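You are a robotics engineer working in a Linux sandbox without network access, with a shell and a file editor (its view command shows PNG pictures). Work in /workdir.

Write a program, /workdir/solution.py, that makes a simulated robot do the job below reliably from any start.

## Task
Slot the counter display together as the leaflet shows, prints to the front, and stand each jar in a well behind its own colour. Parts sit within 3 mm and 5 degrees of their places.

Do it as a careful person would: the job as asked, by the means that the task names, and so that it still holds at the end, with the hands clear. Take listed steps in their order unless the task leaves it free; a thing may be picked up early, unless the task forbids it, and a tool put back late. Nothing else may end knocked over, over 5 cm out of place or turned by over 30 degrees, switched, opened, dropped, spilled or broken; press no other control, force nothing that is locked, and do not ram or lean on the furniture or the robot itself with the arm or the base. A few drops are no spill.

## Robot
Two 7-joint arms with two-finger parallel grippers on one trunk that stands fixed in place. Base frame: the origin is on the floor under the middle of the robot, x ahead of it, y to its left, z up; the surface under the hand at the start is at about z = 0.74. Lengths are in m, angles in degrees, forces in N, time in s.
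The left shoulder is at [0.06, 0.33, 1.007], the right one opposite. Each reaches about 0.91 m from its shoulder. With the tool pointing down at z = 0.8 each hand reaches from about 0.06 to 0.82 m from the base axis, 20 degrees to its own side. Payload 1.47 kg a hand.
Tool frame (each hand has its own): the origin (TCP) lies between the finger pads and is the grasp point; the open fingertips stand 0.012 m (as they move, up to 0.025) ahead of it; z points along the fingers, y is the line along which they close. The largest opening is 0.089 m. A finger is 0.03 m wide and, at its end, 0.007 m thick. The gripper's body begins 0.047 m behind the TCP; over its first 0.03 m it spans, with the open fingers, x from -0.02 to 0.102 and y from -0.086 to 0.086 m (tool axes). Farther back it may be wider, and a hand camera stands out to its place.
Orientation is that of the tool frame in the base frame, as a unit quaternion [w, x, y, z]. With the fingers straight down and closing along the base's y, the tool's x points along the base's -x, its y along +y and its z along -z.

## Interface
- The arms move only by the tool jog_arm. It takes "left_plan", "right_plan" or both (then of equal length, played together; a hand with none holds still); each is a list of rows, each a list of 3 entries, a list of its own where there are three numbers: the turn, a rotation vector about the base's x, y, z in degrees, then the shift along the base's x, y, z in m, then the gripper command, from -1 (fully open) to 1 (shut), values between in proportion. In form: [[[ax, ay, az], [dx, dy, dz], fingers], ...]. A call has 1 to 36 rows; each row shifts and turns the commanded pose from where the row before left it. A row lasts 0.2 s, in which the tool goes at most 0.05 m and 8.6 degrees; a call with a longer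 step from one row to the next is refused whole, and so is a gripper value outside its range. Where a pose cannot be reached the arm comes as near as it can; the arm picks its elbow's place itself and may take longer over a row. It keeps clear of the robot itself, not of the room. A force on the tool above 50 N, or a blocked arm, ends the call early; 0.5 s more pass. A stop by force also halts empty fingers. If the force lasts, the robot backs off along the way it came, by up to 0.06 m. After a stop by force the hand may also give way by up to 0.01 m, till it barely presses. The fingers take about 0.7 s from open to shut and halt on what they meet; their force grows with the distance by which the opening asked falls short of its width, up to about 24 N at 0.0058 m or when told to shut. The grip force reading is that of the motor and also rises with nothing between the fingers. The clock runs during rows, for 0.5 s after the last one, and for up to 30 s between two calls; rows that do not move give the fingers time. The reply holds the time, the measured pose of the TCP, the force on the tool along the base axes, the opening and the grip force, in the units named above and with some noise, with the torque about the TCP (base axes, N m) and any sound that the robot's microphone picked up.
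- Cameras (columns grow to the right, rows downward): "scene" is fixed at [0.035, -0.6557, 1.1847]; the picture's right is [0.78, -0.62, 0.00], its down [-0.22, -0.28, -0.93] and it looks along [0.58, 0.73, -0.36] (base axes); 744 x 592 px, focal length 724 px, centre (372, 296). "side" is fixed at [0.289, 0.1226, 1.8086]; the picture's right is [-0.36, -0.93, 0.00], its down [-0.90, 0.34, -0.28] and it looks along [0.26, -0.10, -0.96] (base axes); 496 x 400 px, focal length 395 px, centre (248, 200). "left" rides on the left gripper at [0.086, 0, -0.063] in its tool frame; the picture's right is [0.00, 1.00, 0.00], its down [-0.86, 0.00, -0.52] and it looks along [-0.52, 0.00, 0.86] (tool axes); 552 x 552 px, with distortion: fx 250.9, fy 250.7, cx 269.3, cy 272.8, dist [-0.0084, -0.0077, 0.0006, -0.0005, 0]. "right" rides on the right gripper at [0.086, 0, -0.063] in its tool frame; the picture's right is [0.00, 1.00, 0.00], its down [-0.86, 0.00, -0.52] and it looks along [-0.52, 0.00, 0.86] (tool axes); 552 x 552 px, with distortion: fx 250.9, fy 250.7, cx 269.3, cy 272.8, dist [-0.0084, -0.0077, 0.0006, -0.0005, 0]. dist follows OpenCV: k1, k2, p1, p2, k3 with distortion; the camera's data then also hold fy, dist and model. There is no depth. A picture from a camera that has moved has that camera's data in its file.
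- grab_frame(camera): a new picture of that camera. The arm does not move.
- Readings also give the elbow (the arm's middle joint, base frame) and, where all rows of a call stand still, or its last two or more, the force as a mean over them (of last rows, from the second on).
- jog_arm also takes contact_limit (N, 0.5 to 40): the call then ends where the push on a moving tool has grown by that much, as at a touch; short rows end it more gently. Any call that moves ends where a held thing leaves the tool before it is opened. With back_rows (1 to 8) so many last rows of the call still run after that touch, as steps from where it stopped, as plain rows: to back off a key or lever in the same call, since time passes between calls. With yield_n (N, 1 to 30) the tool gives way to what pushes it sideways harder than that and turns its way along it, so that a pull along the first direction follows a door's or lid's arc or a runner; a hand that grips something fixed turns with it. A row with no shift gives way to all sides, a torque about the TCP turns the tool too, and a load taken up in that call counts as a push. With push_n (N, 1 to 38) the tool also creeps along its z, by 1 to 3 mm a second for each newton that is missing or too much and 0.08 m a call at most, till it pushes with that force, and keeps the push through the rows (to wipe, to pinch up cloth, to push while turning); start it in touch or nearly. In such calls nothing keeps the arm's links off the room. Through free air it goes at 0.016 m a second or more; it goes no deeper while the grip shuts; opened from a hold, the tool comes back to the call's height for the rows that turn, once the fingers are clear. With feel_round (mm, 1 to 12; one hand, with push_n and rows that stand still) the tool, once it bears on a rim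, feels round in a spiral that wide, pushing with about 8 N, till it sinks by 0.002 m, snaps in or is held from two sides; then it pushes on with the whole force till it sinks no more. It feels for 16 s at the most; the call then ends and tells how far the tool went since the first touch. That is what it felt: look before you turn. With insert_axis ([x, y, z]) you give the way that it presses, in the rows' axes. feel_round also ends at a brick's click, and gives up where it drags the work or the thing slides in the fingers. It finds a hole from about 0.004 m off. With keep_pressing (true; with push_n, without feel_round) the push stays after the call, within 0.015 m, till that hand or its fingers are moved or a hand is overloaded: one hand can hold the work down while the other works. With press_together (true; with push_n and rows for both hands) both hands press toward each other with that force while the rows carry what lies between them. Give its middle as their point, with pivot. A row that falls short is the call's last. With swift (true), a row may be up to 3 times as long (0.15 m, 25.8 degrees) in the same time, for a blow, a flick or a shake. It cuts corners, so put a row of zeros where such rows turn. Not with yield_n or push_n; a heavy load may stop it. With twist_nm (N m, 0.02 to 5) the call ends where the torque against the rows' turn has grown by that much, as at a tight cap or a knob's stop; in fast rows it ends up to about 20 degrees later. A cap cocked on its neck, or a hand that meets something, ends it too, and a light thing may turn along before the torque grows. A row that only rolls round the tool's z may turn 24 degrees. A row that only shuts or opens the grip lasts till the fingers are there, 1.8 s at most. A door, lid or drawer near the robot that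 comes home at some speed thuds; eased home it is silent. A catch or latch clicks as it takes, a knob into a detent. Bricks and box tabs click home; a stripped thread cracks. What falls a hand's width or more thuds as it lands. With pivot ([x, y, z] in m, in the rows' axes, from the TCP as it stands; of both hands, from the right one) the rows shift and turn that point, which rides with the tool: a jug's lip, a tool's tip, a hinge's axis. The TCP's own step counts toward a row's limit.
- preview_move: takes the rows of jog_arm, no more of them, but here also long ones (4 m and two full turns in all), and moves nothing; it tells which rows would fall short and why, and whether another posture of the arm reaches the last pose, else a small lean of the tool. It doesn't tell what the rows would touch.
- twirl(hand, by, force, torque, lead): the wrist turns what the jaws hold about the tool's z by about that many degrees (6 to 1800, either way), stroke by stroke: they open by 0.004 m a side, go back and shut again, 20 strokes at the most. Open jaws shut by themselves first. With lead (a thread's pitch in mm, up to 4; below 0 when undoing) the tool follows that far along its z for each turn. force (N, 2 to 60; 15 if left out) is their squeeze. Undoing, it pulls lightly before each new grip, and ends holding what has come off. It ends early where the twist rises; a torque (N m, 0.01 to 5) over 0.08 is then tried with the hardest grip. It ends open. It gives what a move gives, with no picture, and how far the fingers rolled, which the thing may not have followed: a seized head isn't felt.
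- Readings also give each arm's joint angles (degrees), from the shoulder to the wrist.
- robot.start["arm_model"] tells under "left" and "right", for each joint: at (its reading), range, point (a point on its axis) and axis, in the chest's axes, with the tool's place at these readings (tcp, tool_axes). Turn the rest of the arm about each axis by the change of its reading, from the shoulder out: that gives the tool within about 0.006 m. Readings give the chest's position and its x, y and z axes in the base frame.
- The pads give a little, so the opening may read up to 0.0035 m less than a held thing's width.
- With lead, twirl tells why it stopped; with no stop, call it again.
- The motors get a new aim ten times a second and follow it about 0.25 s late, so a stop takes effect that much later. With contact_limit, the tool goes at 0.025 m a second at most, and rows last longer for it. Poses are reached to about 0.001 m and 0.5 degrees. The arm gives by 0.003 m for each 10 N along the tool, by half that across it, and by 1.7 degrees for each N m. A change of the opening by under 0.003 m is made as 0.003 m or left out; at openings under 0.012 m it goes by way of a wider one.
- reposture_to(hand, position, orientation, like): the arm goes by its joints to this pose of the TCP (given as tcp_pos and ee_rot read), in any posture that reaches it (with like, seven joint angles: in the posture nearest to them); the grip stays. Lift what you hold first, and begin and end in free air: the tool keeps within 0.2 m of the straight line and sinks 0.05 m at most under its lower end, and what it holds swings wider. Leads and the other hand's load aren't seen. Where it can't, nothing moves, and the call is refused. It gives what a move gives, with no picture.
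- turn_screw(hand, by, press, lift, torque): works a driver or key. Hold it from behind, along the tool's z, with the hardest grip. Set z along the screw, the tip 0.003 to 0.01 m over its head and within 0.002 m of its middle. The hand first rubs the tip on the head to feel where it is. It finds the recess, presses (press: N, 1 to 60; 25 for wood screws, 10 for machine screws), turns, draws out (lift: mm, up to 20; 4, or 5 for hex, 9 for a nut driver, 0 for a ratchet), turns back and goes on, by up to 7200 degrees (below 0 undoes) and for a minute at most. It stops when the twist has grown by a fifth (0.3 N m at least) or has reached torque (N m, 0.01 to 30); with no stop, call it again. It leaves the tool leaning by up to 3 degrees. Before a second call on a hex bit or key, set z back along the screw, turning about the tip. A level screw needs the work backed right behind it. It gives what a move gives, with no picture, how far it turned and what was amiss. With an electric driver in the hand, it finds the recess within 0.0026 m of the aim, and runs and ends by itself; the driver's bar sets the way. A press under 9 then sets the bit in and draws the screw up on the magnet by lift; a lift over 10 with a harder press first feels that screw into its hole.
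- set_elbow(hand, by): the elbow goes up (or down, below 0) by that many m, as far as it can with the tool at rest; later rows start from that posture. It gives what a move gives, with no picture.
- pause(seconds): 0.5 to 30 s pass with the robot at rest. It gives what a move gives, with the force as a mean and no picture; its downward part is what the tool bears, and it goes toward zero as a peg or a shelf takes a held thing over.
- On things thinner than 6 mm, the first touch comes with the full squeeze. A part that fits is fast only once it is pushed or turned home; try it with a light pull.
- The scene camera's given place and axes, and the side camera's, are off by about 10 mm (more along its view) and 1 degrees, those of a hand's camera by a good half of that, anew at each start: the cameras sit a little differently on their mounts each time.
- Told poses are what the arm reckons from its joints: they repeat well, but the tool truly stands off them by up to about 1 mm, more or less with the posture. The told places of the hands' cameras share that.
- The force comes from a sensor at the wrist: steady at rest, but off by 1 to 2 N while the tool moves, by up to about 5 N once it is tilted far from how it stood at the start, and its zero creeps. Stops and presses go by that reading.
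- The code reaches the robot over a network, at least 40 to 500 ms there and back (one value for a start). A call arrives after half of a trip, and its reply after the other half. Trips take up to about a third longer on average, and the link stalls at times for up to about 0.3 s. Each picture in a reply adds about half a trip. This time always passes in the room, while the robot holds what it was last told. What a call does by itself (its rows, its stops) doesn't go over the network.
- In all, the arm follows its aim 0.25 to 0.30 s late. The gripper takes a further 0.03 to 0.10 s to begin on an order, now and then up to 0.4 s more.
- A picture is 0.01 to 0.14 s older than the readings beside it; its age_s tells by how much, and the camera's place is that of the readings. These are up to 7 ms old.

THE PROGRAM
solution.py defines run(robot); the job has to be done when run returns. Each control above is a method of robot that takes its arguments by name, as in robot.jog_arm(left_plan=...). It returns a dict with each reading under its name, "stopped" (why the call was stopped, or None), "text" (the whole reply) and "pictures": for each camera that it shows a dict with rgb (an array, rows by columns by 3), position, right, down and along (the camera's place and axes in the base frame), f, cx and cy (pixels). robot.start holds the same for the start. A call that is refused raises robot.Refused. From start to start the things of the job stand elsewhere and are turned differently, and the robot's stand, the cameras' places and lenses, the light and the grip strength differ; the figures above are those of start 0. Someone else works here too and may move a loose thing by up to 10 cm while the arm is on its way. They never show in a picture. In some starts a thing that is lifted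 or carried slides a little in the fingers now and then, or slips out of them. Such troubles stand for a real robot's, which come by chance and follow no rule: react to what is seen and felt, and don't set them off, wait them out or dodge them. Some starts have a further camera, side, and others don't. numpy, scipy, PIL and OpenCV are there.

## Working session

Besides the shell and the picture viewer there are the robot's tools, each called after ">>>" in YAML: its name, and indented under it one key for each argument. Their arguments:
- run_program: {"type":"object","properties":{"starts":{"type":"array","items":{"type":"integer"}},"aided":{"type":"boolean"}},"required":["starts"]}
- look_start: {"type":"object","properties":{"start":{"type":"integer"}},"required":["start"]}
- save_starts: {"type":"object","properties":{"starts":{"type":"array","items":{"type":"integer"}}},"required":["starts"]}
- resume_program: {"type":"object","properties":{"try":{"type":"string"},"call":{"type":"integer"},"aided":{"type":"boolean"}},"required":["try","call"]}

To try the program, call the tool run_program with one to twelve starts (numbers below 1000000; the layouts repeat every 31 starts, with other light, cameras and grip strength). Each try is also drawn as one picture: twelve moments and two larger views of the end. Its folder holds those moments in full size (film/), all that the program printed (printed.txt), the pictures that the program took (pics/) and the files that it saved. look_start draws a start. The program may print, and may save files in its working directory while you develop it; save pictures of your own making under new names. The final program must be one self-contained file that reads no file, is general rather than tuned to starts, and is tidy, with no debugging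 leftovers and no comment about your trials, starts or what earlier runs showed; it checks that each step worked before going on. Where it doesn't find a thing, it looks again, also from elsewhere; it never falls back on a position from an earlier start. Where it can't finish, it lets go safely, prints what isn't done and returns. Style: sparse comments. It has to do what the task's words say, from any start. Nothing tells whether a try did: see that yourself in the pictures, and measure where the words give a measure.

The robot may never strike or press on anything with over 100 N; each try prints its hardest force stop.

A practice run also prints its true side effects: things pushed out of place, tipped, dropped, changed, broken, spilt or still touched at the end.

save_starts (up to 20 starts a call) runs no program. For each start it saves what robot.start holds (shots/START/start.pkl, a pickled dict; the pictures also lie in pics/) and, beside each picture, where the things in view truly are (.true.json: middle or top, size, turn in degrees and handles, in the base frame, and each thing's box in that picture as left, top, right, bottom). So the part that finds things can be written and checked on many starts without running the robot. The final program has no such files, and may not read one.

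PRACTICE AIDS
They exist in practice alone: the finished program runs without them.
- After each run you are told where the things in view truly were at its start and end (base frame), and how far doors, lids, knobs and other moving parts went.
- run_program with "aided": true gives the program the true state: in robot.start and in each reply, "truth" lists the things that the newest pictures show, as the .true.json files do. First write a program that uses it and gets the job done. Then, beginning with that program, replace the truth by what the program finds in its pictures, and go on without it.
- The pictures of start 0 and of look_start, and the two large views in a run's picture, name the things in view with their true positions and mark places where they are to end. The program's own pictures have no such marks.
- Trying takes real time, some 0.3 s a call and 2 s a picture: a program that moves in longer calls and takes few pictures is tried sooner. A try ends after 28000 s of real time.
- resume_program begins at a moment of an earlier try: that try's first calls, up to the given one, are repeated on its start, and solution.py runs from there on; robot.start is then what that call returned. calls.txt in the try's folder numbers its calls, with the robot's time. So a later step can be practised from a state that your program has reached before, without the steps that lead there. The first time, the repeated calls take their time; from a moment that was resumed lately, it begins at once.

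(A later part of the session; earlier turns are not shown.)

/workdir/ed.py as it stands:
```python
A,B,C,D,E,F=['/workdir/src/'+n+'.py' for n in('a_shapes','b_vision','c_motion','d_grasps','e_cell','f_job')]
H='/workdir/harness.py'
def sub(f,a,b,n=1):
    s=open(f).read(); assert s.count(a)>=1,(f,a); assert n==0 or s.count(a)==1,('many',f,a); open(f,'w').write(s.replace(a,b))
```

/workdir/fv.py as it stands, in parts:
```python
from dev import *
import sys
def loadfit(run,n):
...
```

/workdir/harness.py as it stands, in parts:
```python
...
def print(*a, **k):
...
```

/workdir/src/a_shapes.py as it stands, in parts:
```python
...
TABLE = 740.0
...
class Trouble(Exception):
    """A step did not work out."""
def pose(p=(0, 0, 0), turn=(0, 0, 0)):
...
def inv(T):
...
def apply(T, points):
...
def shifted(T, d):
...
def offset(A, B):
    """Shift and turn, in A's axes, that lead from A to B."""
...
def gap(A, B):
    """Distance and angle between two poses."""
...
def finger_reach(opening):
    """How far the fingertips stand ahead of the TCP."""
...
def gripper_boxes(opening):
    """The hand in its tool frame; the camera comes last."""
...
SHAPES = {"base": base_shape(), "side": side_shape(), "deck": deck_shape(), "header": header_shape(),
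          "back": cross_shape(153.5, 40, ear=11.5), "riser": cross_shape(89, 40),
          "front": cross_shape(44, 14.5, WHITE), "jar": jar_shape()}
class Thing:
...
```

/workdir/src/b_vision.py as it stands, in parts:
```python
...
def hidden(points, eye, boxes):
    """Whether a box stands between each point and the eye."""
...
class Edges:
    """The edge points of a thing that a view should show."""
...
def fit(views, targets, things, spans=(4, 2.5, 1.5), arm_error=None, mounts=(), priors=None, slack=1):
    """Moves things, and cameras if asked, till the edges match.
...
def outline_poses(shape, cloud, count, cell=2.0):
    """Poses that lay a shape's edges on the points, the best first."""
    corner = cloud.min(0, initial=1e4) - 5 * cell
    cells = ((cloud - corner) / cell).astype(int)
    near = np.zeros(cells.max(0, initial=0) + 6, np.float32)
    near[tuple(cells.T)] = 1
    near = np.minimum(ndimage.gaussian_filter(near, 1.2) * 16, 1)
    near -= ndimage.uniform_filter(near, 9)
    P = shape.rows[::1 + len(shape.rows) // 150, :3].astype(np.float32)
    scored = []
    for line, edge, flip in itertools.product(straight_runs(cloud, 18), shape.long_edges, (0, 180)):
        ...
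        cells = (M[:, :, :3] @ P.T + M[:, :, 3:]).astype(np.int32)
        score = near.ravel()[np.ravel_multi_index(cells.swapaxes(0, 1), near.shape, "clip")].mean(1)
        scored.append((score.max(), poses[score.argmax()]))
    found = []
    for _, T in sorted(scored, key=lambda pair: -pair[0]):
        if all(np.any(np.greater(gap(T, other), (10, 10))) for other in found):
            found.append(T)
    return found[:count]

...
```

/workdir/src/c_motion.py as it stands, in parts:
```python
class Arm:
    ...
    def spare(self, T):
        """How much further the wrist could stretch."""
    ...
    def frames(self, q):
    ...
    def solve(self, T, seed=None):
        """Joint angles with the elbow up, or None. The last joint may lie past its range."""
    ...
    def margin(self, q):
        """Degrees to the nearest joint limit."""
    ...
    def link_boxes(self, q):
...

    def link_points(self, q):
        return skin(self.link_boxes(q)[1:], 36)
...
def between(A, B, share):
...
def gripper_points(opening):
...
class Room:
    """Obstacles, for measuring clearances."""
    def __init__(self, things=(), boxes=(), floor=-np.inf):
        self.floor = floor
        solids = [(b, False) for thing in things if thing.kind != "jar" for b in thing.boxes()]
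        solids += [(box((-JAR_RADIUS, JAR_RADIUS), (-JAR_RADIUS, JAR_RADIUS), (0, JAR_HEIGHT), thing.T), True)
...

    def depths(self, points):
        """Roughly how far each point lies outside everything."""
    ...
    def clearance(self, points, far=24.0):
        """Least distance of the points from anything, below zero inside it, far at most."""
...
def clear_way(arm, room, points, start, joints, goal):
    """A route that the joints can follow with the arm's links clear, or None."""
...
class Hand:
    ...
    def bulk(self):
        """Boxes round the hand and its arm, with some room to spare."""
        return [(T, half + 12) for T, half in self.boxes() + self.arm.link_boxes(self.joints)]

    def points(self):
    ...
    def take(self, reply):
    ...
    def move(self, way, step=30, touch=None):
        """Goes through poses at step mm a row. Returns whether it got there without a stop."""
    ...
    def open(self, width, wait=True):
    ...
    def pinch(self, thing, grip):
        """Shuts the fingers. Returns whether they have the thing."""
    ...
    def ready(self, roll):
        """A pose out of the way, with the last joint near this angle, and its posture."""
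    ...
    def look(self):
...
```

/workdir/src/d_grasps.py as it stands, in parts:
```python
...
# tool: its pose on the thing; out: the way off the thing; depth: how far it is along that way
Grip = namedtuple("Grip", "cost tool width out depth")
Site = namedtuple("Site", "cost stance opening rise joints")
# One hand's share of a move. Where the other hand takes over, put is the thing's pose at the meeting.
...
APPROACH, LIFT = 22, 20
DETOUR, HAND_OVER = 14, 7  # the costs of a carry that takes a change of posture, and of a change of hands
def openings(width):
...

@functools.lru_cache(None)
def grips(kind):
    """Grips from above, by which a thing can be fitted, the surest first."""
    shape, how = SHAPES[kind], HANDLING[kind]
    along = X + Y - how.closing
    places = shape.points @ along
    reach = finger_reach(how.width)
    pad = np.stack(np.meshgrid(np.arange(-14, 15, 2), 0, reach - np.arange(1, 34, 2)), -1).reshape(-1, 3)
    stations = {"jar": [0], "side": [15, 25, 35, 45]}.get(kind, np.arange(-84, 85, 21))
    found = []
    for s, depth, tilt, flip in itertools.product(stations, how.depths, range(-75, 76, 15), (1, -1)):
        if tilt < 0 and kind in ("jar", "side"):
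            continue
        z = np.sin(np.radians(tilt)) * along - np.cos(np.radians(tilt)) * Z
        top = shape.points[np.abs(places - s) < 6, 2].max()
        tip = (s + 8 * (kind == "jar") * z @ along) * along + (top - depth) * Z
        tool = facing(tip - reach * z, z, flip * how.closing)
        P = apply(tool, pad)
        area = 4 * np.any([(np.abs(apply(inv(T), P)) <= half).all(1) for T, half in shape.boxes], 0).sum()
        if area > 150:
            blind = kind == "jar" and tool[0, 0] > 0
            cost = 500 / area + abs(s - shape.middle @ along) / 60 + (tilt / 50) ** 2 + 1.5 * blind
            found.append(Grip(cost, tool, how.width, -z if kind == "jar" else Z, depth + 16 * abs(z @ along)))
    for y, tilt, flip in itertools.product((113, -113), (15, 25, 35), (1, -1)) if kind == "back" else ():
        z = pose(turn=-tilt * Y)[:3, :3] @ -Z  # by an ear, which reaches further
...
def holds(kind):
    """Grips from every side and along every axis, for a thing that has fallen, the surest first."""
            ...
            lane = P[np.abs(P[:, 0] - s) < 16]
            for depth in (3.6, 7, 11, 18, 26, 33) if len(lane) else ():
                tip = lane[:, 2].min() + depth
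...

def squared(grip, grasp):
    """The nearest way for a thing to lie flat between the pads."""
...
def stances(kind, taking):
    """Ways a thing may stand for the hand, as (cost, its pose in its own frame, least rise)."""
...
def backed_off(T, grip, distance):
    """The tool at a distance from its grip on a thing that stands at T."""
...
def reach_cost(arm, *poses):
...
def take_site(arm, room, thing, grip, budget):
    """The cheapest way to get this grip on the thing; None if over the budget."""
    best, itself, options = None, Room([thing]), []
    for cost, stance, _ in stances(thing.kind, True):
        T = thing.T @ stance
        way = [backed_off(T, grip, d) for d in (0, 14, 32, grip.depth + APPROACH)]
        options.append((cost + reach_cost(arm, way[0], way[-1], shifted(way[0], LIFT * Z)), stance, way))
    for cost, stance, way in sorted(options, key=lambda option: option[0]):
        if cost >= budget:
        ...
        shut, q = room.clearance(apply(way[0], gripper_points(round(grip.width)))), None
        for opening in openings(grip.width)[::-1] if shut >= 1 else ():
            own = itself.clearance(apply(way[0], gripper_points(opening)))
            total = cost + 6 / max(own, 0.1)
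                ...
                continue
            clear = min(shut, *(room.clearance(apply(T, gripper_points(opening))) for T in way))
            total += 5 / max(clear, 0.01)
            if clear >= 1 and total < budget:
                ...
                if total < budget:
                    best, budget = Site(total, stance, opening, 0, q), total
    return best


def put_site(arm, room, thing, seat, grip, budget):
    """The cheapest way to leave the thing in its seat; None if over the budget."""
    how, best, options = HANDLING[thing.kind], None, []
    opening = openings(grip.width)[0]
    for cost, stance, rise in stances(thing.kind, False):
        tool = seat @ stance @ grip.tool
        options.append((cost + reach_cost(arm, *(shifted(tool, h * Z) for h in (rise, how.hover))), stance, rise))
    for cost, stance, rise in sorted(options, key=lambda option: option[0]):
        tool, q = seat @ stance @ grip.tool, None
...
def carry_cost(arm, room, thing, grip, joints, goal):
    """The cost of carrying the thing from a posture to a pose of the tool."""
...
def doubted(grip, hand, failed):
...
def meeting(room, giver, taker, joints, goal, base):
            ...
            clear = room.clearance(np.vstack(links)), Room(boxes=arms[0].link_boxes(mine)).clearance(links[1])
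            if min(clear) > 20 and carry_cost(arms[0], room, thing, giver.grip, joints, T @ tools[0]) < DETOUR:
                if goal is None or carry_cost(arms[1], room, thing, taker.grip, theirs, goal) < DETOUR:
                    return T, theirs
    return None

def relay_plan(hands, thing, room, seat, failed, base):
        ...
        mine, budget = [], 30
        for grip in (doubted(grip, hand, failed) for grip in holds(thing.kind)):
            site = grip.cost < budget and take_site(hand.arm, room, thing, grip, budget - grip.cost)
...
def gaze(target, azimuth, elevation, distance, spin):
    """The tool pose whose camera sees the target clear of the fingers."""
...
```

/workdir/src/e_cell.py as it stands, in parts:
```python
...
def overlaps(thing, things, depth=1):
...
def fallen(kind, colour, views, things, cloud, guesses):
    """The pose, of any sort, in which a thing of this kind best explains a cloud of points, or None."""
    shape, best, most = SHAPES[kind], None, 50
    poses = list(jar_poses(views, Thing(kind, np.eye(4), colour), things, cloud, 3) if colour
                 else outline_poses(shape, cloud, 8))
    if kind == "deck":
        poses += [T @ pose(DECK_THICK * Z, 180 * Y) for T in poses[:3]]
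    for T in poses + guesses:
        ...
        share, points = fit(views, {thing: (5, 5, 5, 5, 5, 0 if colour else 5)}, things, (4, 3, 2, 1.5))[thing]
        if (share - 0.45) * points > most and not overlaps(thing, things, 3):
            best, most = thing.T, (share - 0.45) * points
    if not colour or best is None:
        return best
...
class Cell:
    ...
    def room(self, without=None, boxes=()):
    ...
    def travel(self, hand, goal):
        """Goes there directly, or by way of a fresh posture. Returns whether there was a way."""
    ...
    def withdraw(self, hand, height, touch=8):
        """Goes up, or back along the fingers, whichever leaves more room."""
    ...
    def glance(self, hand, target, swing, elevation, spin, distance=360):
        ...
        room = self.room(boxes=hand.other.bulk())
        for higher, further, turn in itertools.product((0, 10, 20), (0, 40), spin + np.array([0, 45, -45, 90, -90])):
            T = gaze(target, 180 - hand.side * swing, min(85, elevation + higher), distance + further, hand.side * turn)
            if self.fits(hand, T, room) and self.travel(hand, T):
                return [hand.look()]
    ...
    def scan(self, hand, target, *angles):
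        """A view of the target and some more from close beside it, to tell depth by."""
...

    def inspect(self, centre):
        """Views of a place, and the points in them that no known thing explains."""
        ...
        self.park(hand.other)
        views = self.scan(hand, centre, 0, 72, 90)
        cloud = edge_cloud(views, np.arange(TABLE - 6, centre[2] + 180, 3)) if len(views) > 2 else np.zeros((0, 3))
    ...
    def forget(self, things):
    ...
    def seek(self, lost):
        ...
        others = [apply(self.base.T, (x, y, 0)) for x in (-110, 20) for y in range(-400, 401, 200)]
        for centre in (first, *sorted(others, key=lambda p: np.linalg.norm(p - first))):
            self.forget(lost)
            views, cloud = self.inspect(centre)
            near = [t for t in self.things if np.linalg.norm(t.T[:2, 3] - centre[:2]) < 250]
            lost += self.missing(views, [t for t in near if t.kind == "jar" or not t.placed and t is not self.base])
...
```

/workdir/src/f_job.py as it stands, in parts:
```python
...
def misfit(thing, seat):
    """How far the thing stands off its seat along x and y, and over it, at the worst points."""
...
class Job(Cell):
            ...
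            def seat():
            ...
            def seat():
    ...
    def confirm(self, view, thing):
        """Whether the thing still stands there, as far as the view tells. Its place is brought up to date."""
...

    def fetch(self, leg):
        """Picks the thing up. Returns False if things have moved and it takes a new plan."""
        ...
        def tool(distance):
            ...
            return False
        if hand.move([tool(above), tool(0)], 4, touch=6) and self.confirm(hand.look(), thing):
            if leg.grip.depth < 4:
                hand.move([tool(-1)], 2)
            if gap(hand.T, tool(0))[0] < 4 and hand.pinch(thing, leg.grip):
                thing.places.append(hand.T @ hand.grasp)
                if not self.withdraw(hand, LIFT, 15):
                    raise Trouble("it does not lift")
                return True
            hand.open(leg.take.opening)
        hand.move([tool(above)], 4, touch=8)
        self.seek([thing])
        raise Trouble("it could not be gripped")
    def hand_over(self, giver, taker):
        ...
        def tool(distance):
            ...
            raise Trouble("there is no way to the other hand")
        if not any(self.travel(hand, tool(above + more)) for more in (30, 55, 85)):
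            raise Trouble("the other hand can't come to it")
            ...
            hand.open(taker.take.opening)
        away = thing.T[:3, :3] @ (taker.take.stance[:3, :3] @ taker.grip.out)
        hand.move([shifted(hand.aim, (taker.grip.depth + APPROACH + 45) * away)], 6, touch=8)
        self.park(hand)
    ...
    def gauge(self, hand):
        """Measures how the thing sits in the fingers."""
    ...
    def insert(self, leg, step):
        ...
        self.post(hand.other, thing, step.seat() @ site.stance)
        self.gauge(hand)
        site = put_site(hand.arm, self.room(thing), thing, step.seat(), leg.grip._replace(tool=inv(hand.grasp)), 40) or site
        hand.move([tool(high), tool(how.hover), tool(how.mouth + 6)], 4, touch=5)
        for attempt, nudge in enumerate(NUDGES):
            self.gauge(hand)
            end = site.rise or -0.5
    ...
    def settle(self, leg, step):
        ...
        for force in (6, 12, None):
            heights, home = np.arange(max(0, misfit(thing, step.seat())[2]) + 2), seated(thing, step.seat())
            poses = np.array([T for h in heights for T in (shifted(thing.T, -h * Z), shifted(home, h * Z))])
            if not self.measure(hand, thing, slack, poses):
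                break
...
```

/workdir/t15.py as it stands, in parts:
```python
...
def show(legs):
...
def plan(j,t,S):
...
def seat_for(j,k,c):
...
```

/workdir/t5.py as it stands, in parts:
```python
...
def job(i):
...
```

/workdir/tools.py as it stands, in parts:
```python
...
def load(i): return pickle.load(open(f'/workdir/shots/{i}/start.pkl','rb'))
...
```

```bash
cd /workdir && cat > e4.py <<'EOF'
from ed import *
sub(D,'''def put_site(arm, room, thing, seat, grip, budget):
    """The cheapest way to leave the thing in its seat; None if over the budget."""
''','''def put_site(arm, room, thing, seat, grip, budget, like=None):
    """The cheapest way to leave the thing in its seat, turned much like a given stance; None if over the budget."""
''')
sub(D,'''        tool = seat @ stance @ grip.tool
        options.append((cost + reach_cost(arm, *(shifted(tool, h * Z) for h in (rise, how.hover))), stance, rise))
''','''        ends = [shifted(seat @ stance @ grip.tool, h * Z) for h in (rise, how.hover)]
        if like is None or gap(stance, like)[1] < 20:
            options.append((cost + reach_cost(arm, *ends), stance, rise))
''')
sub(F,'''        site = put_site(hand.arm, self.room(thing), thing, step.seat(), leg.grip._replace(tool=inv(hand.grasp)), 40) or site
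''','''        grip = leg.grip._replace(tool=inv(hand.grasp))
        site = put_site(hand.arm, self.room(thing), thing, step.seat(), grip, 40, site.stance) or site
''')
sub(F,'''            self.gauge(hand)
            end = site.rise or -0.5
''','''            self.gauge(hand)
            if gap(hand.T, tool(0))[1] > 10:
                raise Trouble("it can't be turned into line")
            end = site.rise or -0.5
''')
sub(F,'''            poses = np.array([T for h in heights for T in (shifted(thing.T, -h * Z), shifted(home, h * Z))])
''','''            poses = np.array([between(shifted(thing.T, (h - heights[-1]) * Z), shifted(home, h * Z), share)
                              for h in heights for share in (0, 0.25, 0.5, 0.75, 1)])
''')
sub(F,'np.arange(max(0, misfit(thing, step.seat())[2]) + 2), seated','np.arange(-1, max(0, misfit(thing, step.seat())[2]) + 1), seated')
sub(D,'for depth in (3.6, 7, 11, 18, 26, 33) if len(lane) else ():','for depth in (3.6, 7, 11, 18, 26, 33)[kind == "deck":] if len(lane) else ():')
EOF
python3 e4.py; cat > t21.py <<'EOF'
"""offline: plan for a FALLEN record: t21.py run call"""
from t15 import *
from fv import loadfit
import dev,re
def case(run,n):
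    r=pickle.load(open(f'runs/{run}/fit{n}.pkl','rb')); j=job(int(run.split('start')[1])); j.things=[]
    for k,c,T,p,tg in r['things']:
        o=Thing(k,T,c); o.placed=p; j.things.append(o)
        if tg: t=o
    j.base=[o for o in j.things if o.kind=='base'][0]; j.fixtures=r['fixtures']
    return j,t
if __name__=='__main__':
  for a in sys.argv[1:]:
    run,n=a.split(':'); j,t=case(run,int(n))
    legs,tm=plan(j,t,seat_for(j,t.kind,t.colour))
    print(a,t.kind,tm,show(legs) if legs else 'NONE',flush=True)
EOF
python3 - <<'EOF'
import json,glob
for i in range(31):
    f=glob.glob('/workdir/shots/%d/pics/*scene*.true.json'%i)+glob.glob('/workdir/shots/%d/*scene*.true.json'%i)
    d=json.load(open(f[0])); d=d if isinstance(d,list) else d['things']
    odd=[(t['name'][:9],t['centre'],t.get('tilt')) for t in d if t.get('tilt',0)>1 or 'salts' in t['name'] and abs(t['centre'][2]-.777)>.0015 or 'deck' in t['name'] and abs(t['centre'][2]-.756)>.0015]
    if odd: print(i,odd)
EOF
python3 t21.py 020_start3:234 020_start14:258
```

```text
8 [('jar deck', [0.478, 0.328, 0.756], 17)]
020_start3:234 back 1+4s NONE
020_start14:258 riser 3+4s NONE
```

```bash
cd /workdir && cat > e5.py <<'EOF'
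from ed import *
sub(D,'''Grip = namedtuple("Grip", "cost tool width out depth")
''','''Grip = namedtuple("Grip", "cost tool width out depth hook", defaults=[None])
# stance: how the tool comes down; scoop, swing: its shifts to get under the edge and, once shut, to raise it
Hook = namedtuple("Hook", "stance opening scoop swing")
''')
sub(D,'''def squared(grip, grasp):''','''@functools.lru_cache(None)
def hooks(kind):
    """Grips for a board that lies too low for the hand: one finger is slanted under an edge and tips it up."""
    found, opening, reach = [], 26, finger_reach(5)
    square = [grip for grip in holds(kind) if (grip.width, grip.depth) == (5, 11) and np.abs(grip.out).max() > 0.99]
    for grip, bite, slant, under in itertools.product(square, (10, 7.5, 5), (22, 38, 48), (1, -1)):
        tool = grip.tool @ pose((bite - grip.depth) * Z)
        edge = np.array([0, 2.5 * under, reach - bite])
        far = np.array([0, edge[1], apply(inv(tool), SHAPES[kind].points)[:, 2].max()])
        scoop = -grip.out * 3.8 / np.sin(np.radians(slant))
        slanted = tool @ pose(edge, -under * slant * X) @ pose((0, -under * (opening / 2 + 0.8), -edge[2]))
        swing = [apply(tool @ pose(far, -under * slant * k / 4 * X), edge - far) - apply(tool, edge) for k in range(1, 5)]
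        hook = Hook(shifted(slanted, -scoop) @ inv(tool), opening, scoop, np.array(swing))
        found.append(Grip(2 * grip.cost + 40 / bite, tool, 5, grip.out, bite, hook))
    return sorted(found, key=lambda grip: grip.cost)


def swung(T, grip):
    """The tool's poses as it hooks a thing that lies at T."""
    hook = grip.hook
    return [T @ shifted(hook.stance @ grip.tool, hook.scoop + d) for d in (0, *hook.swing)]


def squared(grip, grasp):''')
sub(D,'''    best, itself, options = None, Room([thing]), []
    for cost, stance, _ in stances(thing.kind, True):
        T = thing.T @ stance
        way = [backed_off(T, grip, d) for d in (0, 14, 32, grip.depth + APPROACH)]
        options.append((cost + reach_cost(arm, way[0], way[-1], shifted(way[0], LIFT * Z)), stance, way))
''','''    best, itself, options = None, Room([thing]), []
    for cost, stance, _ in [(0, grip.hook.stance, 0)] if grip.hook else stances(thing.kind, True):
        way = [backed_off(thing.T @ stance, grip, d) for d in (0, 14, 32, grip.depth + APPROACH)]
        way += swung(thing.T, grip) if grip.hook else way[:1]
        options.append((cost + reach_cost(arm, way[0], way[3], shifted(way[-1], LIFT * Z)), stance, way))
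''')
sub(D,'''        for opening in openings(grip.width)[::-1] if shut >= 1 else ():
''','''        widths = [grip.hook.opening] if grip.hook else openings(grip.width)[::-1]
        for opening in widths if shut >= 1 else ():
''')
sub(D,'''gripper_points(opening))) for T in way))
            total += 5''','''gripper_points(opening))) for T in way))
            total += 5''')
sub(D,'''                    best, budget = Site(total, stance, opening, 0, q), total
    return best


def put_site''','''                    best, budget = Site(total, stance, opening, 0, arm.solve(way[-1], q)), total
    return best


def put_site''')
sub(D,'for grip in (doubted(grip, hand, failed) for grip in holds(thing.kind)):','for grip in (doubted(grip, hand, failed) for grip in holds(thing.kind) + hooks(thing.kind)):')
sub(F,'''            if leg.grip.depth < 4:
                hand.move([tool(-1)], 2)
            if gap(hand.T, tool(0))[0] < 4 and hand.pinch(thing, leg.grip):
                thing.places.append(hand.T @ hand.grasp)
                if not self.withdraw(hand, LIFT, 15):
                    raise Trouble("it does not lift")
                return True
            hand.open(leg.take.opening)
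        hand.move([tool(above)], 4, touch=8)
''','''            if self.seize(leg):
                thing.places.append(hand.T @ hand.grasp)
                if not self.withdraw(hand, LIFT, 15):
                    raise Trouble("it does not lift")
                return True
            hand.open(leg.take.opening)
        hand.move([shifted(hand.aim, (tool(above) - tool(0))[:3, 3])], 4, touch=8)
''')
sub(F,'''    def fetch(self, leg):''','''    def seize(self, leg):
        """Closes the hand that stands round the thing. Returns whether it has it."""
        hand, thing, grip = leg.hand, leg.thing, leg.grip
        if gap(hand.T, thing.T @ leg.take.stance @ grip.tool)[0] > 4:
            return False
        if grip.hook:
            under, *swing = swung(thing.T, grip)
            hand.move([under], 1.5, touch=8)
            hand.open(0)
            hand.move(swing, 5, touch=15)
        elif grip.depth < 4:
            hand.move([backed_off(thing.T @ leg.take.stance, grip, -1)], 2)
        return hand.pinch(thing, grip)

    def fetch(self, leg):''')
sub(F,'''        away = thing.T[:3, :3] @ (taker.take.stance[:3, :3] @ taker.grip.out)
''','''        away = (hand.aim @ inv(taker.grip.tool))[:3, :3] @ taker.grip.out
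''')
EOF
python3 e5.py; python3 t21.py 020_start3:234 020_start14:258; grep -n "def meeting" -A 28 src/d_grasps.py | head -5
```

```text
020_start3:234 back 1+5s l c10.1 w5 tip[ 0 0 10] z[0 0 1] y[1 0 0] o26 meet[601 -90 997] | r c3.7 w5 tip[ 0 -63 140] z[ 0  0.9 -0.5] y[1 0 0] o36 h0
020_start14:258 riser 3+4s l c11.8 w5 tip[ 0 115 20] z[ 0 -1 0] y[-1 0 0] o26 meet[ 581 -103 913] | r c5.8 w5 tip[ 0 0 79] z[ 0 0 -1] y[1 0 0] o36 h18
253:def meeting(room, giver, taker, joints, goal, base):
254-    """A pose of the thing at which both hands can hold it, and the taker's posture there; or None."""
255-    tools = [giver.grip.tool, taker.take.stance @ taker.grip.tool]
256-    middle = (tools[0] + tools[1])[:3, 3] / 2
257-    wrists = [apply(tool, (0, 0, -250)) - middle for tool in tools]
```

```bash
cd /workdir && cat > e6.py <<'EOF'
from ed import *
sub(F,'''        if hand.move([tool(above), tool(0)], 4, touch=6) and self.confirm(hand.look(), thing):
            if self.seize(leg):
                thing.places.append(hand.T @ hand.grasp)
                if not self.withdraw(hand, LIFT, 15):
                    raise Trouble("it does not lift")
                return True
            hand.open(leg.take.opening)
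''','''        hand.move([tool(above), tool(0)], 4, touch=6)
        if gap(hand.T, tool(0))[0] < 3 and self.confirm(hand.look(), thing):
            if self.seize(leg):
                thing.places.append(hand.T @ hand.grasp)
                if not self.withdraw(hand, LIFT, 15):
                    raise Trouble("it does not lift")
                return True
            hand.open(leg.take.opening)
''')
sub(F,'''        if gap(hand.T, thing.T @ leg.take.stance @ grip.tool)[0] > 4:
            return False
        if grip.hook:
            under, *swing = swung(thing.T, grip)
''','''        lag = (hand.aim - thing.T @ leg.take.stance @ grip.tool)[:3, 3]
        if np.linalg.norm(lag) > 4:
            return False
        if grip.hook:
            under, *swing = swung(shifted(thing.T, max(0, lag[2]) * Z), grip)
''')
sub(C,'''        self.floor = floor
        solids =''','''        self.things, self.boxes, self.floor = things, boxes, floor
        solids =''')
sub(C,'''    def depths(self, points):''','''    def plus(self, things, boxes):
        return Room([*self.things, *things], [*self.boxes, *boxes], self.floor)

    def depths(self, points):''')
sub(C,'''    def link_points(self, q):''','''    def bulk(self, q, opening):
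        """Boxes round the arm and its hand, with some room to spare."""
        tool = self.frames(q)[0]
        boxes = [(tool @ T, half) for T, half in gripper_boxes(opening)] + self.link_boxes(q)
        return [(T, half + 12) for T, half in boxes]

    def link_points(self, q):''')
sub(C,'''        """Boxes round the hand and its arm, with some room to spare."""
        return [(T, half + 12) for T, half in self.boxes() + self.arm.link_boxes(self.joints)]
''','''        return self.arm.bulk(self.joints, self.opening)
''')
sub(D,'''            if min(clear) > 20 and carry_cost(arms[0], room, thing, giver.grip, joints, T @ tools[0]) < DETOUR:
                if goal is None or carry_cost(arms[1], room, thing, taker.grip, theirs, goal) < DETOUR:
                    return T, theirs
''','''            if (min(clear) > 20 and carry_cost(arms[0], room, thing, giver.grip, joints, T @ tools[0]) < DETOUR
                    and (goal is None or carry_cost(arms[1], room, thing, taker.grip, theirs, goal) < DETOUR)
                    and can_come(taker, T, room.plus([Thing(thing.kind, T)], arms[0].bulk(mine, giver.grip.width)))):
                return T, theirs
''')
sub(D,'''def meeting(room,''','''def entries(taker, T):
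    """Poses from which a hand may go for a thing that the other one holds at T."""
    return [backed_off(T @ taker.take.stance, taker.grip, taker.grip.depth + APPROACH + more) for more in (30, 55, 85)]


def can_come(taker, T, room):
    arm, points = taker.hand.arm, gripper_points(13)
    for entry in entries(taker, T):
        q = arm.solve(entry)
        if arm.margin(q) > 8 and room.clearance(apply(entry, points)) > 8:
            if clear_way(arm, room, points, *taker.hand.ready(q[6]), entry):
                return True
    return False


def meeting(room,''')
sub(F,'''        if not any(self.travel(hand, tool(above + more)) for more in (30, 55, 85)):''','''        if not any(self.travel(hand, T) for T in entries(taker, thing.T)):''')
EOF
python3 e6.py; python3 t21.py 020_start3:234 020_start14:258 020_start5:273; python3 t15.py | cut -c1-230
```

```text
020_start3:234 back 1+5s l c10.1 w5 tip[ 0 0 10] z[0 0 1] y[1 0 0] o26 meet[601 -90 997] | r c3.7 w5 tip[ 0 -63 140] z[ 0  0.9 -0.5] y[1 0 0] o36 h0
020_start14:258 riser 3+4s l c11.8 w5 tip[ 0 115 20] z[ 0 -1 0] y[-1 0 0] o26 meet[ 581 -103 913] | r c5.8 w5 tip[ 0 0 79] z[ 0 0 -1] y[1 0 0] o36 h18
020_start5:273 deck 1+11s r c19.8 w54 tip[  0 -100  10] z[ 0  0.3 -1 ] y[-1 0 0] o66 meet[591 140 823] | l c3.0 w54 tip[ 0 -2 3] z[0 -0.7 -0.7] y[-1 0 0] o76 h0
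start0_122 side 1+3s r c5.4 w57 tip[-37  4 28] z[0 1 0] y[ 0 0 -1] o79 meet[579 -33 853] | l c1.0 w5 tip[15 0 59] z[ 0 0 -1] y[ 0 -1 0] o36 h0
start10_178 deck 2+0s l c6.4 w54 tip[ 0 -21  5] z[ 0 0 -1] y[-1 0 0] o76 h0
start15_319 header 0+0s l c1.6 w5 tip[ 0 0 60] z[0 -0.3 -1 ] y[ 1 0 0] o36 h0
start15_357 jar 1+2s r c2.4 w36 tip[10 0 12] z[1 0 0] y[0 -1 0] o58 meet[500 -22 860] | l c1.3 w36 tip[ 0 0 35] z[ 0 0 -1] y[0 1 0] o58 h0
start15_393 jar 2+0s r c7.8 w36 tip[ 6 0 35] z[ 0.7 0 -0.7] y[0 1 0] o58 h0
start15_488 jar 1+2s r c2.6 w36 tip[10 0 12] z[1 0 0] y[0 -1 0] o58 meet[ 440 -192 810] | l c1.3 w36 tip[ 0 0 35] z[ 0 0 -1] y[0 1 0] o58 h0
start15_540 jar 1+0s r c4.7 w36 tip[ 0 0 45] z[ 0 0 -1] y[0 1 0] o58 h6
start15_576 jar 1+0s r c3.9 w36 tip[ 2 0 35] z[ 0.3 0 -1 ] y[0 1 0] o58 h0
start1_148 side 1+3s l c5.6 w57 tip[-37  4 28] z[0 1 0] y[0 0 1] o79 meet[554 15 834] | r c1.0 w5 tip[15 0 59] z[ 0 0 -1] y[0 1 0] o36 h0
start3_199 deck 1+0s l c3.4 w54 tip[ 0 -20  2] z[ 0  0.3 -1 ] y[-1 0 0] o76 h0
start4_305 front 0+0s l c7.4 w5 tip[ 0 0 37] z[ 0 0 -1] y[1 0 0] o36 h11
start4_343 jar 1+0s r c10.5 w36 tip[ 8 0 41] z[ 1  0 -0.3] y[0 1 0] o58 h6
start4_413 jar 0+3s r c2.1 w36 tip[10 0 20] z[1 0 0] y[0 1 0] o58 meet[ 586 -203 864] | l c3.7 w36 tip[ 4 0 45] z[ 0.5 0 -0.9] y[0 1 0] o58 h3
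start4_476 jar 1+0s r c9.9 w36 tip[ 8 0 45] z[ 1  0 -0.3] y[0 1 0] o58 h4
start4_539 jar 1+0s r c7.4 w36 tip[ 2 0 45] z[ 0.3 0 -1 ] y[ 0 -1 0] o58 h7
start6_339 front 0+4s l c5.1 w44 tip[ -2 -32 22] z[-1 0 0] y[ 0 0 -1] o66 meet[ 592 -148 853] | r c7.0 w5 tip[ 0 21 37] z[ 0 0 -1] y[-1 0 0] o36 h11
start6_375 header 1+4s l c3.3 w75 tip[11 20 53] z[1 0.3 0 ] y[0 0 1] o88 meet[572 205 890] | r c3.3 w5 tip[ 0 -42 58] z[ 0  0.9 -0.5] y[1 0 0] o36 h0
start6_441 jar 1+0s l c11.4 w36 tip[ 8 0 45] z[ 1  0 -0.3] y[0 1 0] o48 h4
start6_503 jar 1+0s r c5.7 w36 tip[ 2 0 45] z[ 0.3 0 -1 ] y[0 1 0] o58 h6
start6_566 jar 0+2s r c2.2 w36 tip[10 0 20] z[1 0 0] y[0 1 0] o58 meet[ 533 -119 806] | l c4.3 w36 tip[ 2 0 45] z[ 0.3 0 -1 ] y[0 1 0] o58 h6
start6_628 jar 1+0s r c5.1 w36 tip[ 2 0 45] z[ 0.3 0 -1 ] y[0 1 0] o58 h6
start9_218 deck 2+10s r c3.1 w54 tip[ 0 32 9] z[0 0 1] y[1 0 0] o66 meet[597 -1 950] | l c2.1 w54 tip[ 0 -1 3] z[0 -0.5 -0.9] y[-1 0 0] o76 h0
```

```bash
cd /workdir && cat > t22.py <<'EOF'
from fv import *
import dev
def rec(run,n):
    views,things,(t,)=loadfit(run,n); things.remove(t); r=pickle.load(open(f'runs/{run}/fit{n}.pkl','rb'))
    return views,things,t,r['cloud'],r['guesses']
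def cen(t): return apply(t.T,(t.shape.points.min(0)+t.shape.points.max(0))/2)
if __name__=='__main__':
  for run,n,c,lean in (('020_start12',293,(606,300,791),-21),('020_start12',317,(606,300,791),-21),('020_start8',280,(699,350,794),5),('020_start10',229,(643,250,794),-5)):
    views,things,t,cloud,guesses=rec(run,n)
    if run=='020_start10': print('false',fit(views,{t:None},things,(1.5,))[t])
    t.T=pose(c,(0,lean,0))@pose((0,0,-44.5)); T0=t.T
    print(run,n,'true fit',fit(views,{t:(5,)*6},things,(4,3,2,1.5))[t],offset(T0,t.T),overlaps(t,things,3),[len(Edges(v,t,things).P) for v in views],'cloud',len(cloud),(Room([t]).depths(cloud)<3).sum())
    print([np.round(gap(T0,T)) for T in outline_poses(t.shape,cloud,8)+guesses])
EOF
python3 t22.py | sed 's/array//g; s/  */ /g'
```

```text
020_start12 293 true fit (np.float64(0.8365019011406845), 526) [ 1.41 0.36 0.39 0.08 -0.28 -0.07] False [91, 158, 69, 41, 82, 85] cloud 625 89
[([111., 180.]), ([199., 180.]), ([111., 88.]), ([43., 94.]), ([110., 180.]), ([ 32., 180.]), ([113., 180.]), ([113., 68.]), ([120., 21.])]
020_start12 317 true fit (np.float64(0.8), 460) [ 1.24 0.15 0.27 0.05 -0.34 -0.18] False [57, 150, 30, 68, 46, 109] cloud 530 5
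[([115., 44.]), ([109., 179.]), ([107., 82.]), ([109., 179.]), ([109., 179.]), ([108., 94.]), ([57., 82.]), ([120., 68.]), ([120., 21.])]
020_start8 280 true fit (np.float64(0.9148936170212766), 47) [ 0.15 -0.53 1.41 -0.09 -1.73 -0.8 ] False [6, 3, 3, 7, 26, 2] cloud 409 4
[([225., 179.]), ([218., 180.]), ([105., 56.]), ([179., 179.]), ([244., 98.]), ([133., 82.]), ([217., 180.]), ([303., 104.]), ([1., 5.])]
false (np.float64(0.6076642335766423), 548)
020_start10 229 true fit (np.float64(0.75), 96) [-1.2 -0.31 1.15 0.1 0.53 -0.18] False [3, 3, 10, 21, 1, 61] cloud 514 2
[([130., 179.]), ([131., 84.]), ([219., 180.]), ([267., 120.]), ([219., 96.]), ([246., 180.]), ([217., 180.]), ([339., 180.]), ([1., 5.])]
```

```bash
cd /workdir && cat > t23.py <<'EOF'
"""bench: fallen() on all board records"""
from t22 import *
import re,ast,time
cases=[]
for f in sorted(glob.glob('runs/019*/log.txt')+glob.glob('runs/02*/log.txt')):
    last=None
    for l in open(f):
        m=re.match(r'\[(\d+) \d+s\] FALLEN (side|deck|back|riser|front|header) (.*?) true (\[.*\)\]) \[',l)
        if m:
            key=(m[2],m[4],m[3]=='NONE')
            if key!=last: cases.append((f.split('/')[1],int(m[1]),m[2],ast.literal_eval(m[4])))
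            last=key
for run,n,k,true in cases:
    if len(sys.argv)>1 and not any(a in run for a in sys.argv[1:]): continue
    views,things,t,cloud,guesses=rec(run,n); t0=time.time()
    T=fallen(k,None,views,things,cloud,guesses)
    if T is None: print(run,n,k,'NONE',true); continue
    t.T=T; tc,tt=min(true,key=lambda x:np.linalg.norm(np.array(x[0])-cen(t)))
    print(run,n,k,(cen(t)-tc).round(),'tilt %d/%d'%(np.degrees(np.arccos(T[2,2])),tt),'%.2f/%d'%fit(views,{t:None},things,(1.5,))[t],'%.0fs'%(time.time()-t0))
EOF
python3 t23.py | sed 's/  */ /g'
```

```text
019_start0 122 side [0. 0. 2.] tilt 90/90 0.76/1040 2s
019_start0 201 side [-1. 0. 1.] tilt 89/90 0.83/1024 2sTraceback (most recent call last):
  File "/workdir/t23.py", line 15, in <module>
    views,things,t,cloud,guesses=rec(run,n); t0=time.time()
                                 ~~~^^^^^^^
  File "/workdir/t22.py", line 4, in rec
    views,things,(t,)=loadfit(run,n); things.remove(t); r=pickle.load(open(f'runs/{run}/fit{n}.pkl','rb'))
                      ~~~~~~~^^^^^^^
  File "/workdir/fv.py", line 4, in loadfit
    d='/workdir/runs/'+run if run.endswith('/') else glob.glob('/workdir/runs/%s*'%run)[0]; r=pickle.load(open(f'{d}/fit{n}.pkl','rb')); views=[]
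                                                                                                          ~~~~^^^^^^^^^^^^^^^^^^^^^^^^
FileNotFoundError: [Errno 2] No such file or directory: '/workdir/runs/019_start17/fit190.pkl'
```

```bash
cd /workdir && sed -i "s#d='/workdir/runs/'+run if run.endswith('/') else#d='/workdir/runs/'+run if os.path.isdir('/workdir/runs/'+run) else#; s/^import sys/import sys,os/" fv.py && cat > e7.py <<'EOF'
from ed import *
sub(B,'''        score = near.ravel()[np.ravel_multi_index(cells.swapaxes(0, 1), near.shape, "clip")].mean(1)
''','''        score = near.ravel()[np.ravel_multi_index(cells.swapaxes(0, 1), near.shape, "clip")].mean(1)
        lowest = corner[2] + cell * cells[:, 2].min(1)
        score = score * np.interp(lowest - TABLE, (-8, -3, 25, 45), (0, 1, 1, 0.75))  # most things reach the table
''')
sub(E,'''    """The pose, of any sort, in which a thing of this kind best explains a cloud of points, or None."""
    shape, best, most = SHAPES[kind], None, 50
''','''    """The pose, of any sort, in which a thing of this kind best explains a cloud of points, or None.

    The guesses are tried too. The last of them is where it was, and there it may be mostly hidden.
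    """
    shape, best, most = SHAPES[kind], None, 0
''')
sub(E,'''        if (share - 0.45) * points > most and not overlaps(thing, things, 3):
            best, most = thing.T, (share - 0.45) * points
''','''        merit = (share - (0.45 if colour else 0.58)) * points - (10 if T is guesses[-1] and not colour else 45)
        if merit > most and not overlaps(thing, things, 3):
            best, most = thing.T, merit
''')
sub(E,'''    def inspect(self, centre):''','''    def inspect(self, centre, elevation):''')
sub(E,'views = self.scan(hand, centre, 0, 72, 90)','views = self.scan(hand, centre, 0, elevation, 90)')
sub(E,'''        for centre in (first, *sorted(others, key=lambda p: np.linalg.norm(p - first))):
            self.forget(lost)
            views, cloud = self.inspect(centre)
''','''        others.sort(key=lambda p: np.linalg.norm(p - first))
        for centre, elevation in zip((first, first, *others), itertools.cycle((72, 89))):
            self.forget(lost)
            views, cloud = self.inspect(centre, elevation)
''')
sub(E,'''itertools.product((0, 10, 20), (0, 40), spin + np.array([0, 45, -45, 90, -90])):
            T = gaze(target, 180 - hand.side * swing, min(85, elevation + higher), distance + further, hand.side * turn)
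''','''itertools.product((0, 10, 20, -12), (0, 40), np.add(spin, (0, 45, -45, 90, -90))):
            T = gaze(target, 180 - hand.side * swing, min(89, elevation + higher), distance + further, hand.side * turn)
''')
EOF
python3 e7.py; sed -i 's/T=fallen(k,None,views,things,cloud,guesses)/T=fallen(k,None,views,things,cloud,guesses if "020" in run else guesses+[pose()])/' t23.py; python3 t23.py | sed 's/  */ /g'
```

```text
019_start0 122 side [0. 0. 2.] tilt 90/90 0.76/1040 2s
019_start0 201 side [-1. 0. 1.] tilt 89/90 0.83/1024 2s
019_start1 190 side [-0. -0. 1.] tilt 0/0 0.73/1240 2s
019_start1 282 deck [ 1. -0. -0.] tilt 5/5 0.93/1983 3s
019_start17 408 header NONE [([788.0, -35.0, 951.0], 0)]
019_start5 370 header NONE [([786.0, 66.0, 952.0], 4)]
019_start6 205 deck [0. 0. 1.] tilt 1/0 0.99/1877 3s
019_start6 325 front [ 0. -0. 2.] tilt 90/90 0.97/632 2s
019_start6 412 header [0. 0. 1.] tilt 89/90 1.00/450 2s
019_start9 188 deck [ 0. -0. 1.] tilt 179/180 1.00/892 3s
020_start10 229 back NONE [([653.0, 260.0, 827.0], 39)]
020_start10 229 riser NONE [([643.0, 250.0, 794.0], 5)]
020_start11 276 riser [ 0. -0. 0.] tilt 0/0 0.92/1162 3s
020_start12 120 side [0. 1. 0.] tilt 0/0 0.73/945 3s
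020_start12 293 riser NONE [([606.0, 300.0, 791.0], 21)]
020_start12 796 riser NONE [([606.0, 300.0, 791.0], 21)]
020_start12 826 riser NONE [([606.0, 300.0, 791.0], 21)]
020_start12 897 riser [-483. -370. -29.] tilt 129/21 0.91/114 2s
020_start12 918 riser NONE [([606.0, 300.0, 791.0], 21)]
020_start12 988 riser [-482. -369. -29.] tilt 129/21 0.91/116 3s
020_start14 258 riser [-1. 1. 2.] tilt 89/90 0.90/1026 2s
020_start16 303 deck [ 0. -0. 1.] tilt 1/0 0.94/2048 3s
020_start16 389 riser [ 1. -0. 0.] tilt 29/30 0.94/1500 3s
020_start3 234 back [0. 0. 0.] tilt 119/120 0.91/1058 4s
020_start5 206 deck [ 1. -1. 0.] tilt 1/0 0.99/2035 3s
020_start5 273 deck [ 1. -0. -0.] tilt 1/0 0.93/2048 3s
020_start5 511 header [ 1. 0. -2.] tilt 3/4 0.78/789 2s
020_start7 241 back [-1. -1. -0.] tilt 22/23 0.71/1551 5s
020_start8 214 deck [-0. -0. 1.] tilt 17/17 1.00/1578 3s
020_start8 280 back NONE [([693.0, 344.0, 826.0], 22)]
020_start8 280 riser NONE [([699.0, 350.0, 794.0], 5)]
020_start8 352 riser [ 5. -0. 0.] tilt 4/5 0.94/158 2s
```

```bash
cd /workdir; ls; wc -l src/*.py; cat cfg.json; cat build.sh; cat ed.py
```

```text
ba.py
build.sh
cfg.json
dev.py
e1.py
e2.py
e3.py
e4.py
e5.py
e6.py
e7.py
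ed.py
ev.sh
explib.py
fv.py
harness.py
kin.py
lg.sh
lr.sh
meas.py
old
pics
proto.py
rec.pkl
runs
shots
solution.py
src
start0
t1.py
t10.py
t11.py
t12.py
t13.py
t14.py
t15.py
t16.py
t17.py
t18.py
t19.py
t2.py
t20.py
t21.py
t22.py
t23.py
t3.py
t4.py
t5.py
t6.py
t7.py
t8.py
t9.py
tools.py
v
  245 src/a_shapes.py
  410 src/b_vision.py
  311 src/c_motion.py
  343 src/d_grasps.py
  309 src/e_cell.py
  388 src/f_job.py
 2006 total
{"drop": {"5":[], "2":[4], "3":[4], "7":[4], "8":[4], "10":[4], "11":[5], "12":[5], "13":[5], "14":[5], "16":[5], "17":[5]},
 "until": {"5":8, "2":5, "3":5, "7":5, "8":5, "10":5, "11":6, "12":6, "13":6, "14":6, "16":6, "17":6}}
#!/bin/bash
cd /workdir
cat src/[a-z]_*.py > solution.py
[ "$1" = dev ] && cat harness.py >> solution.py
python3 -c "import solution" && rm -f log.txt
A,B,C,D,E,F=['/workdir/src/'+n+'.py' for n in('a_shapes','b_vision','c_motion','d_grasps','e_cell','f_job')]
H='/workdir/harness.py'
def sub(f,a,b,n=1):
    s=open(f).read(); assert s.count(a)>=1,(f,a); assert n==0 or s.count(a)==1,('many',f,a); open(f,'w').write(s.replace(a,b))
```

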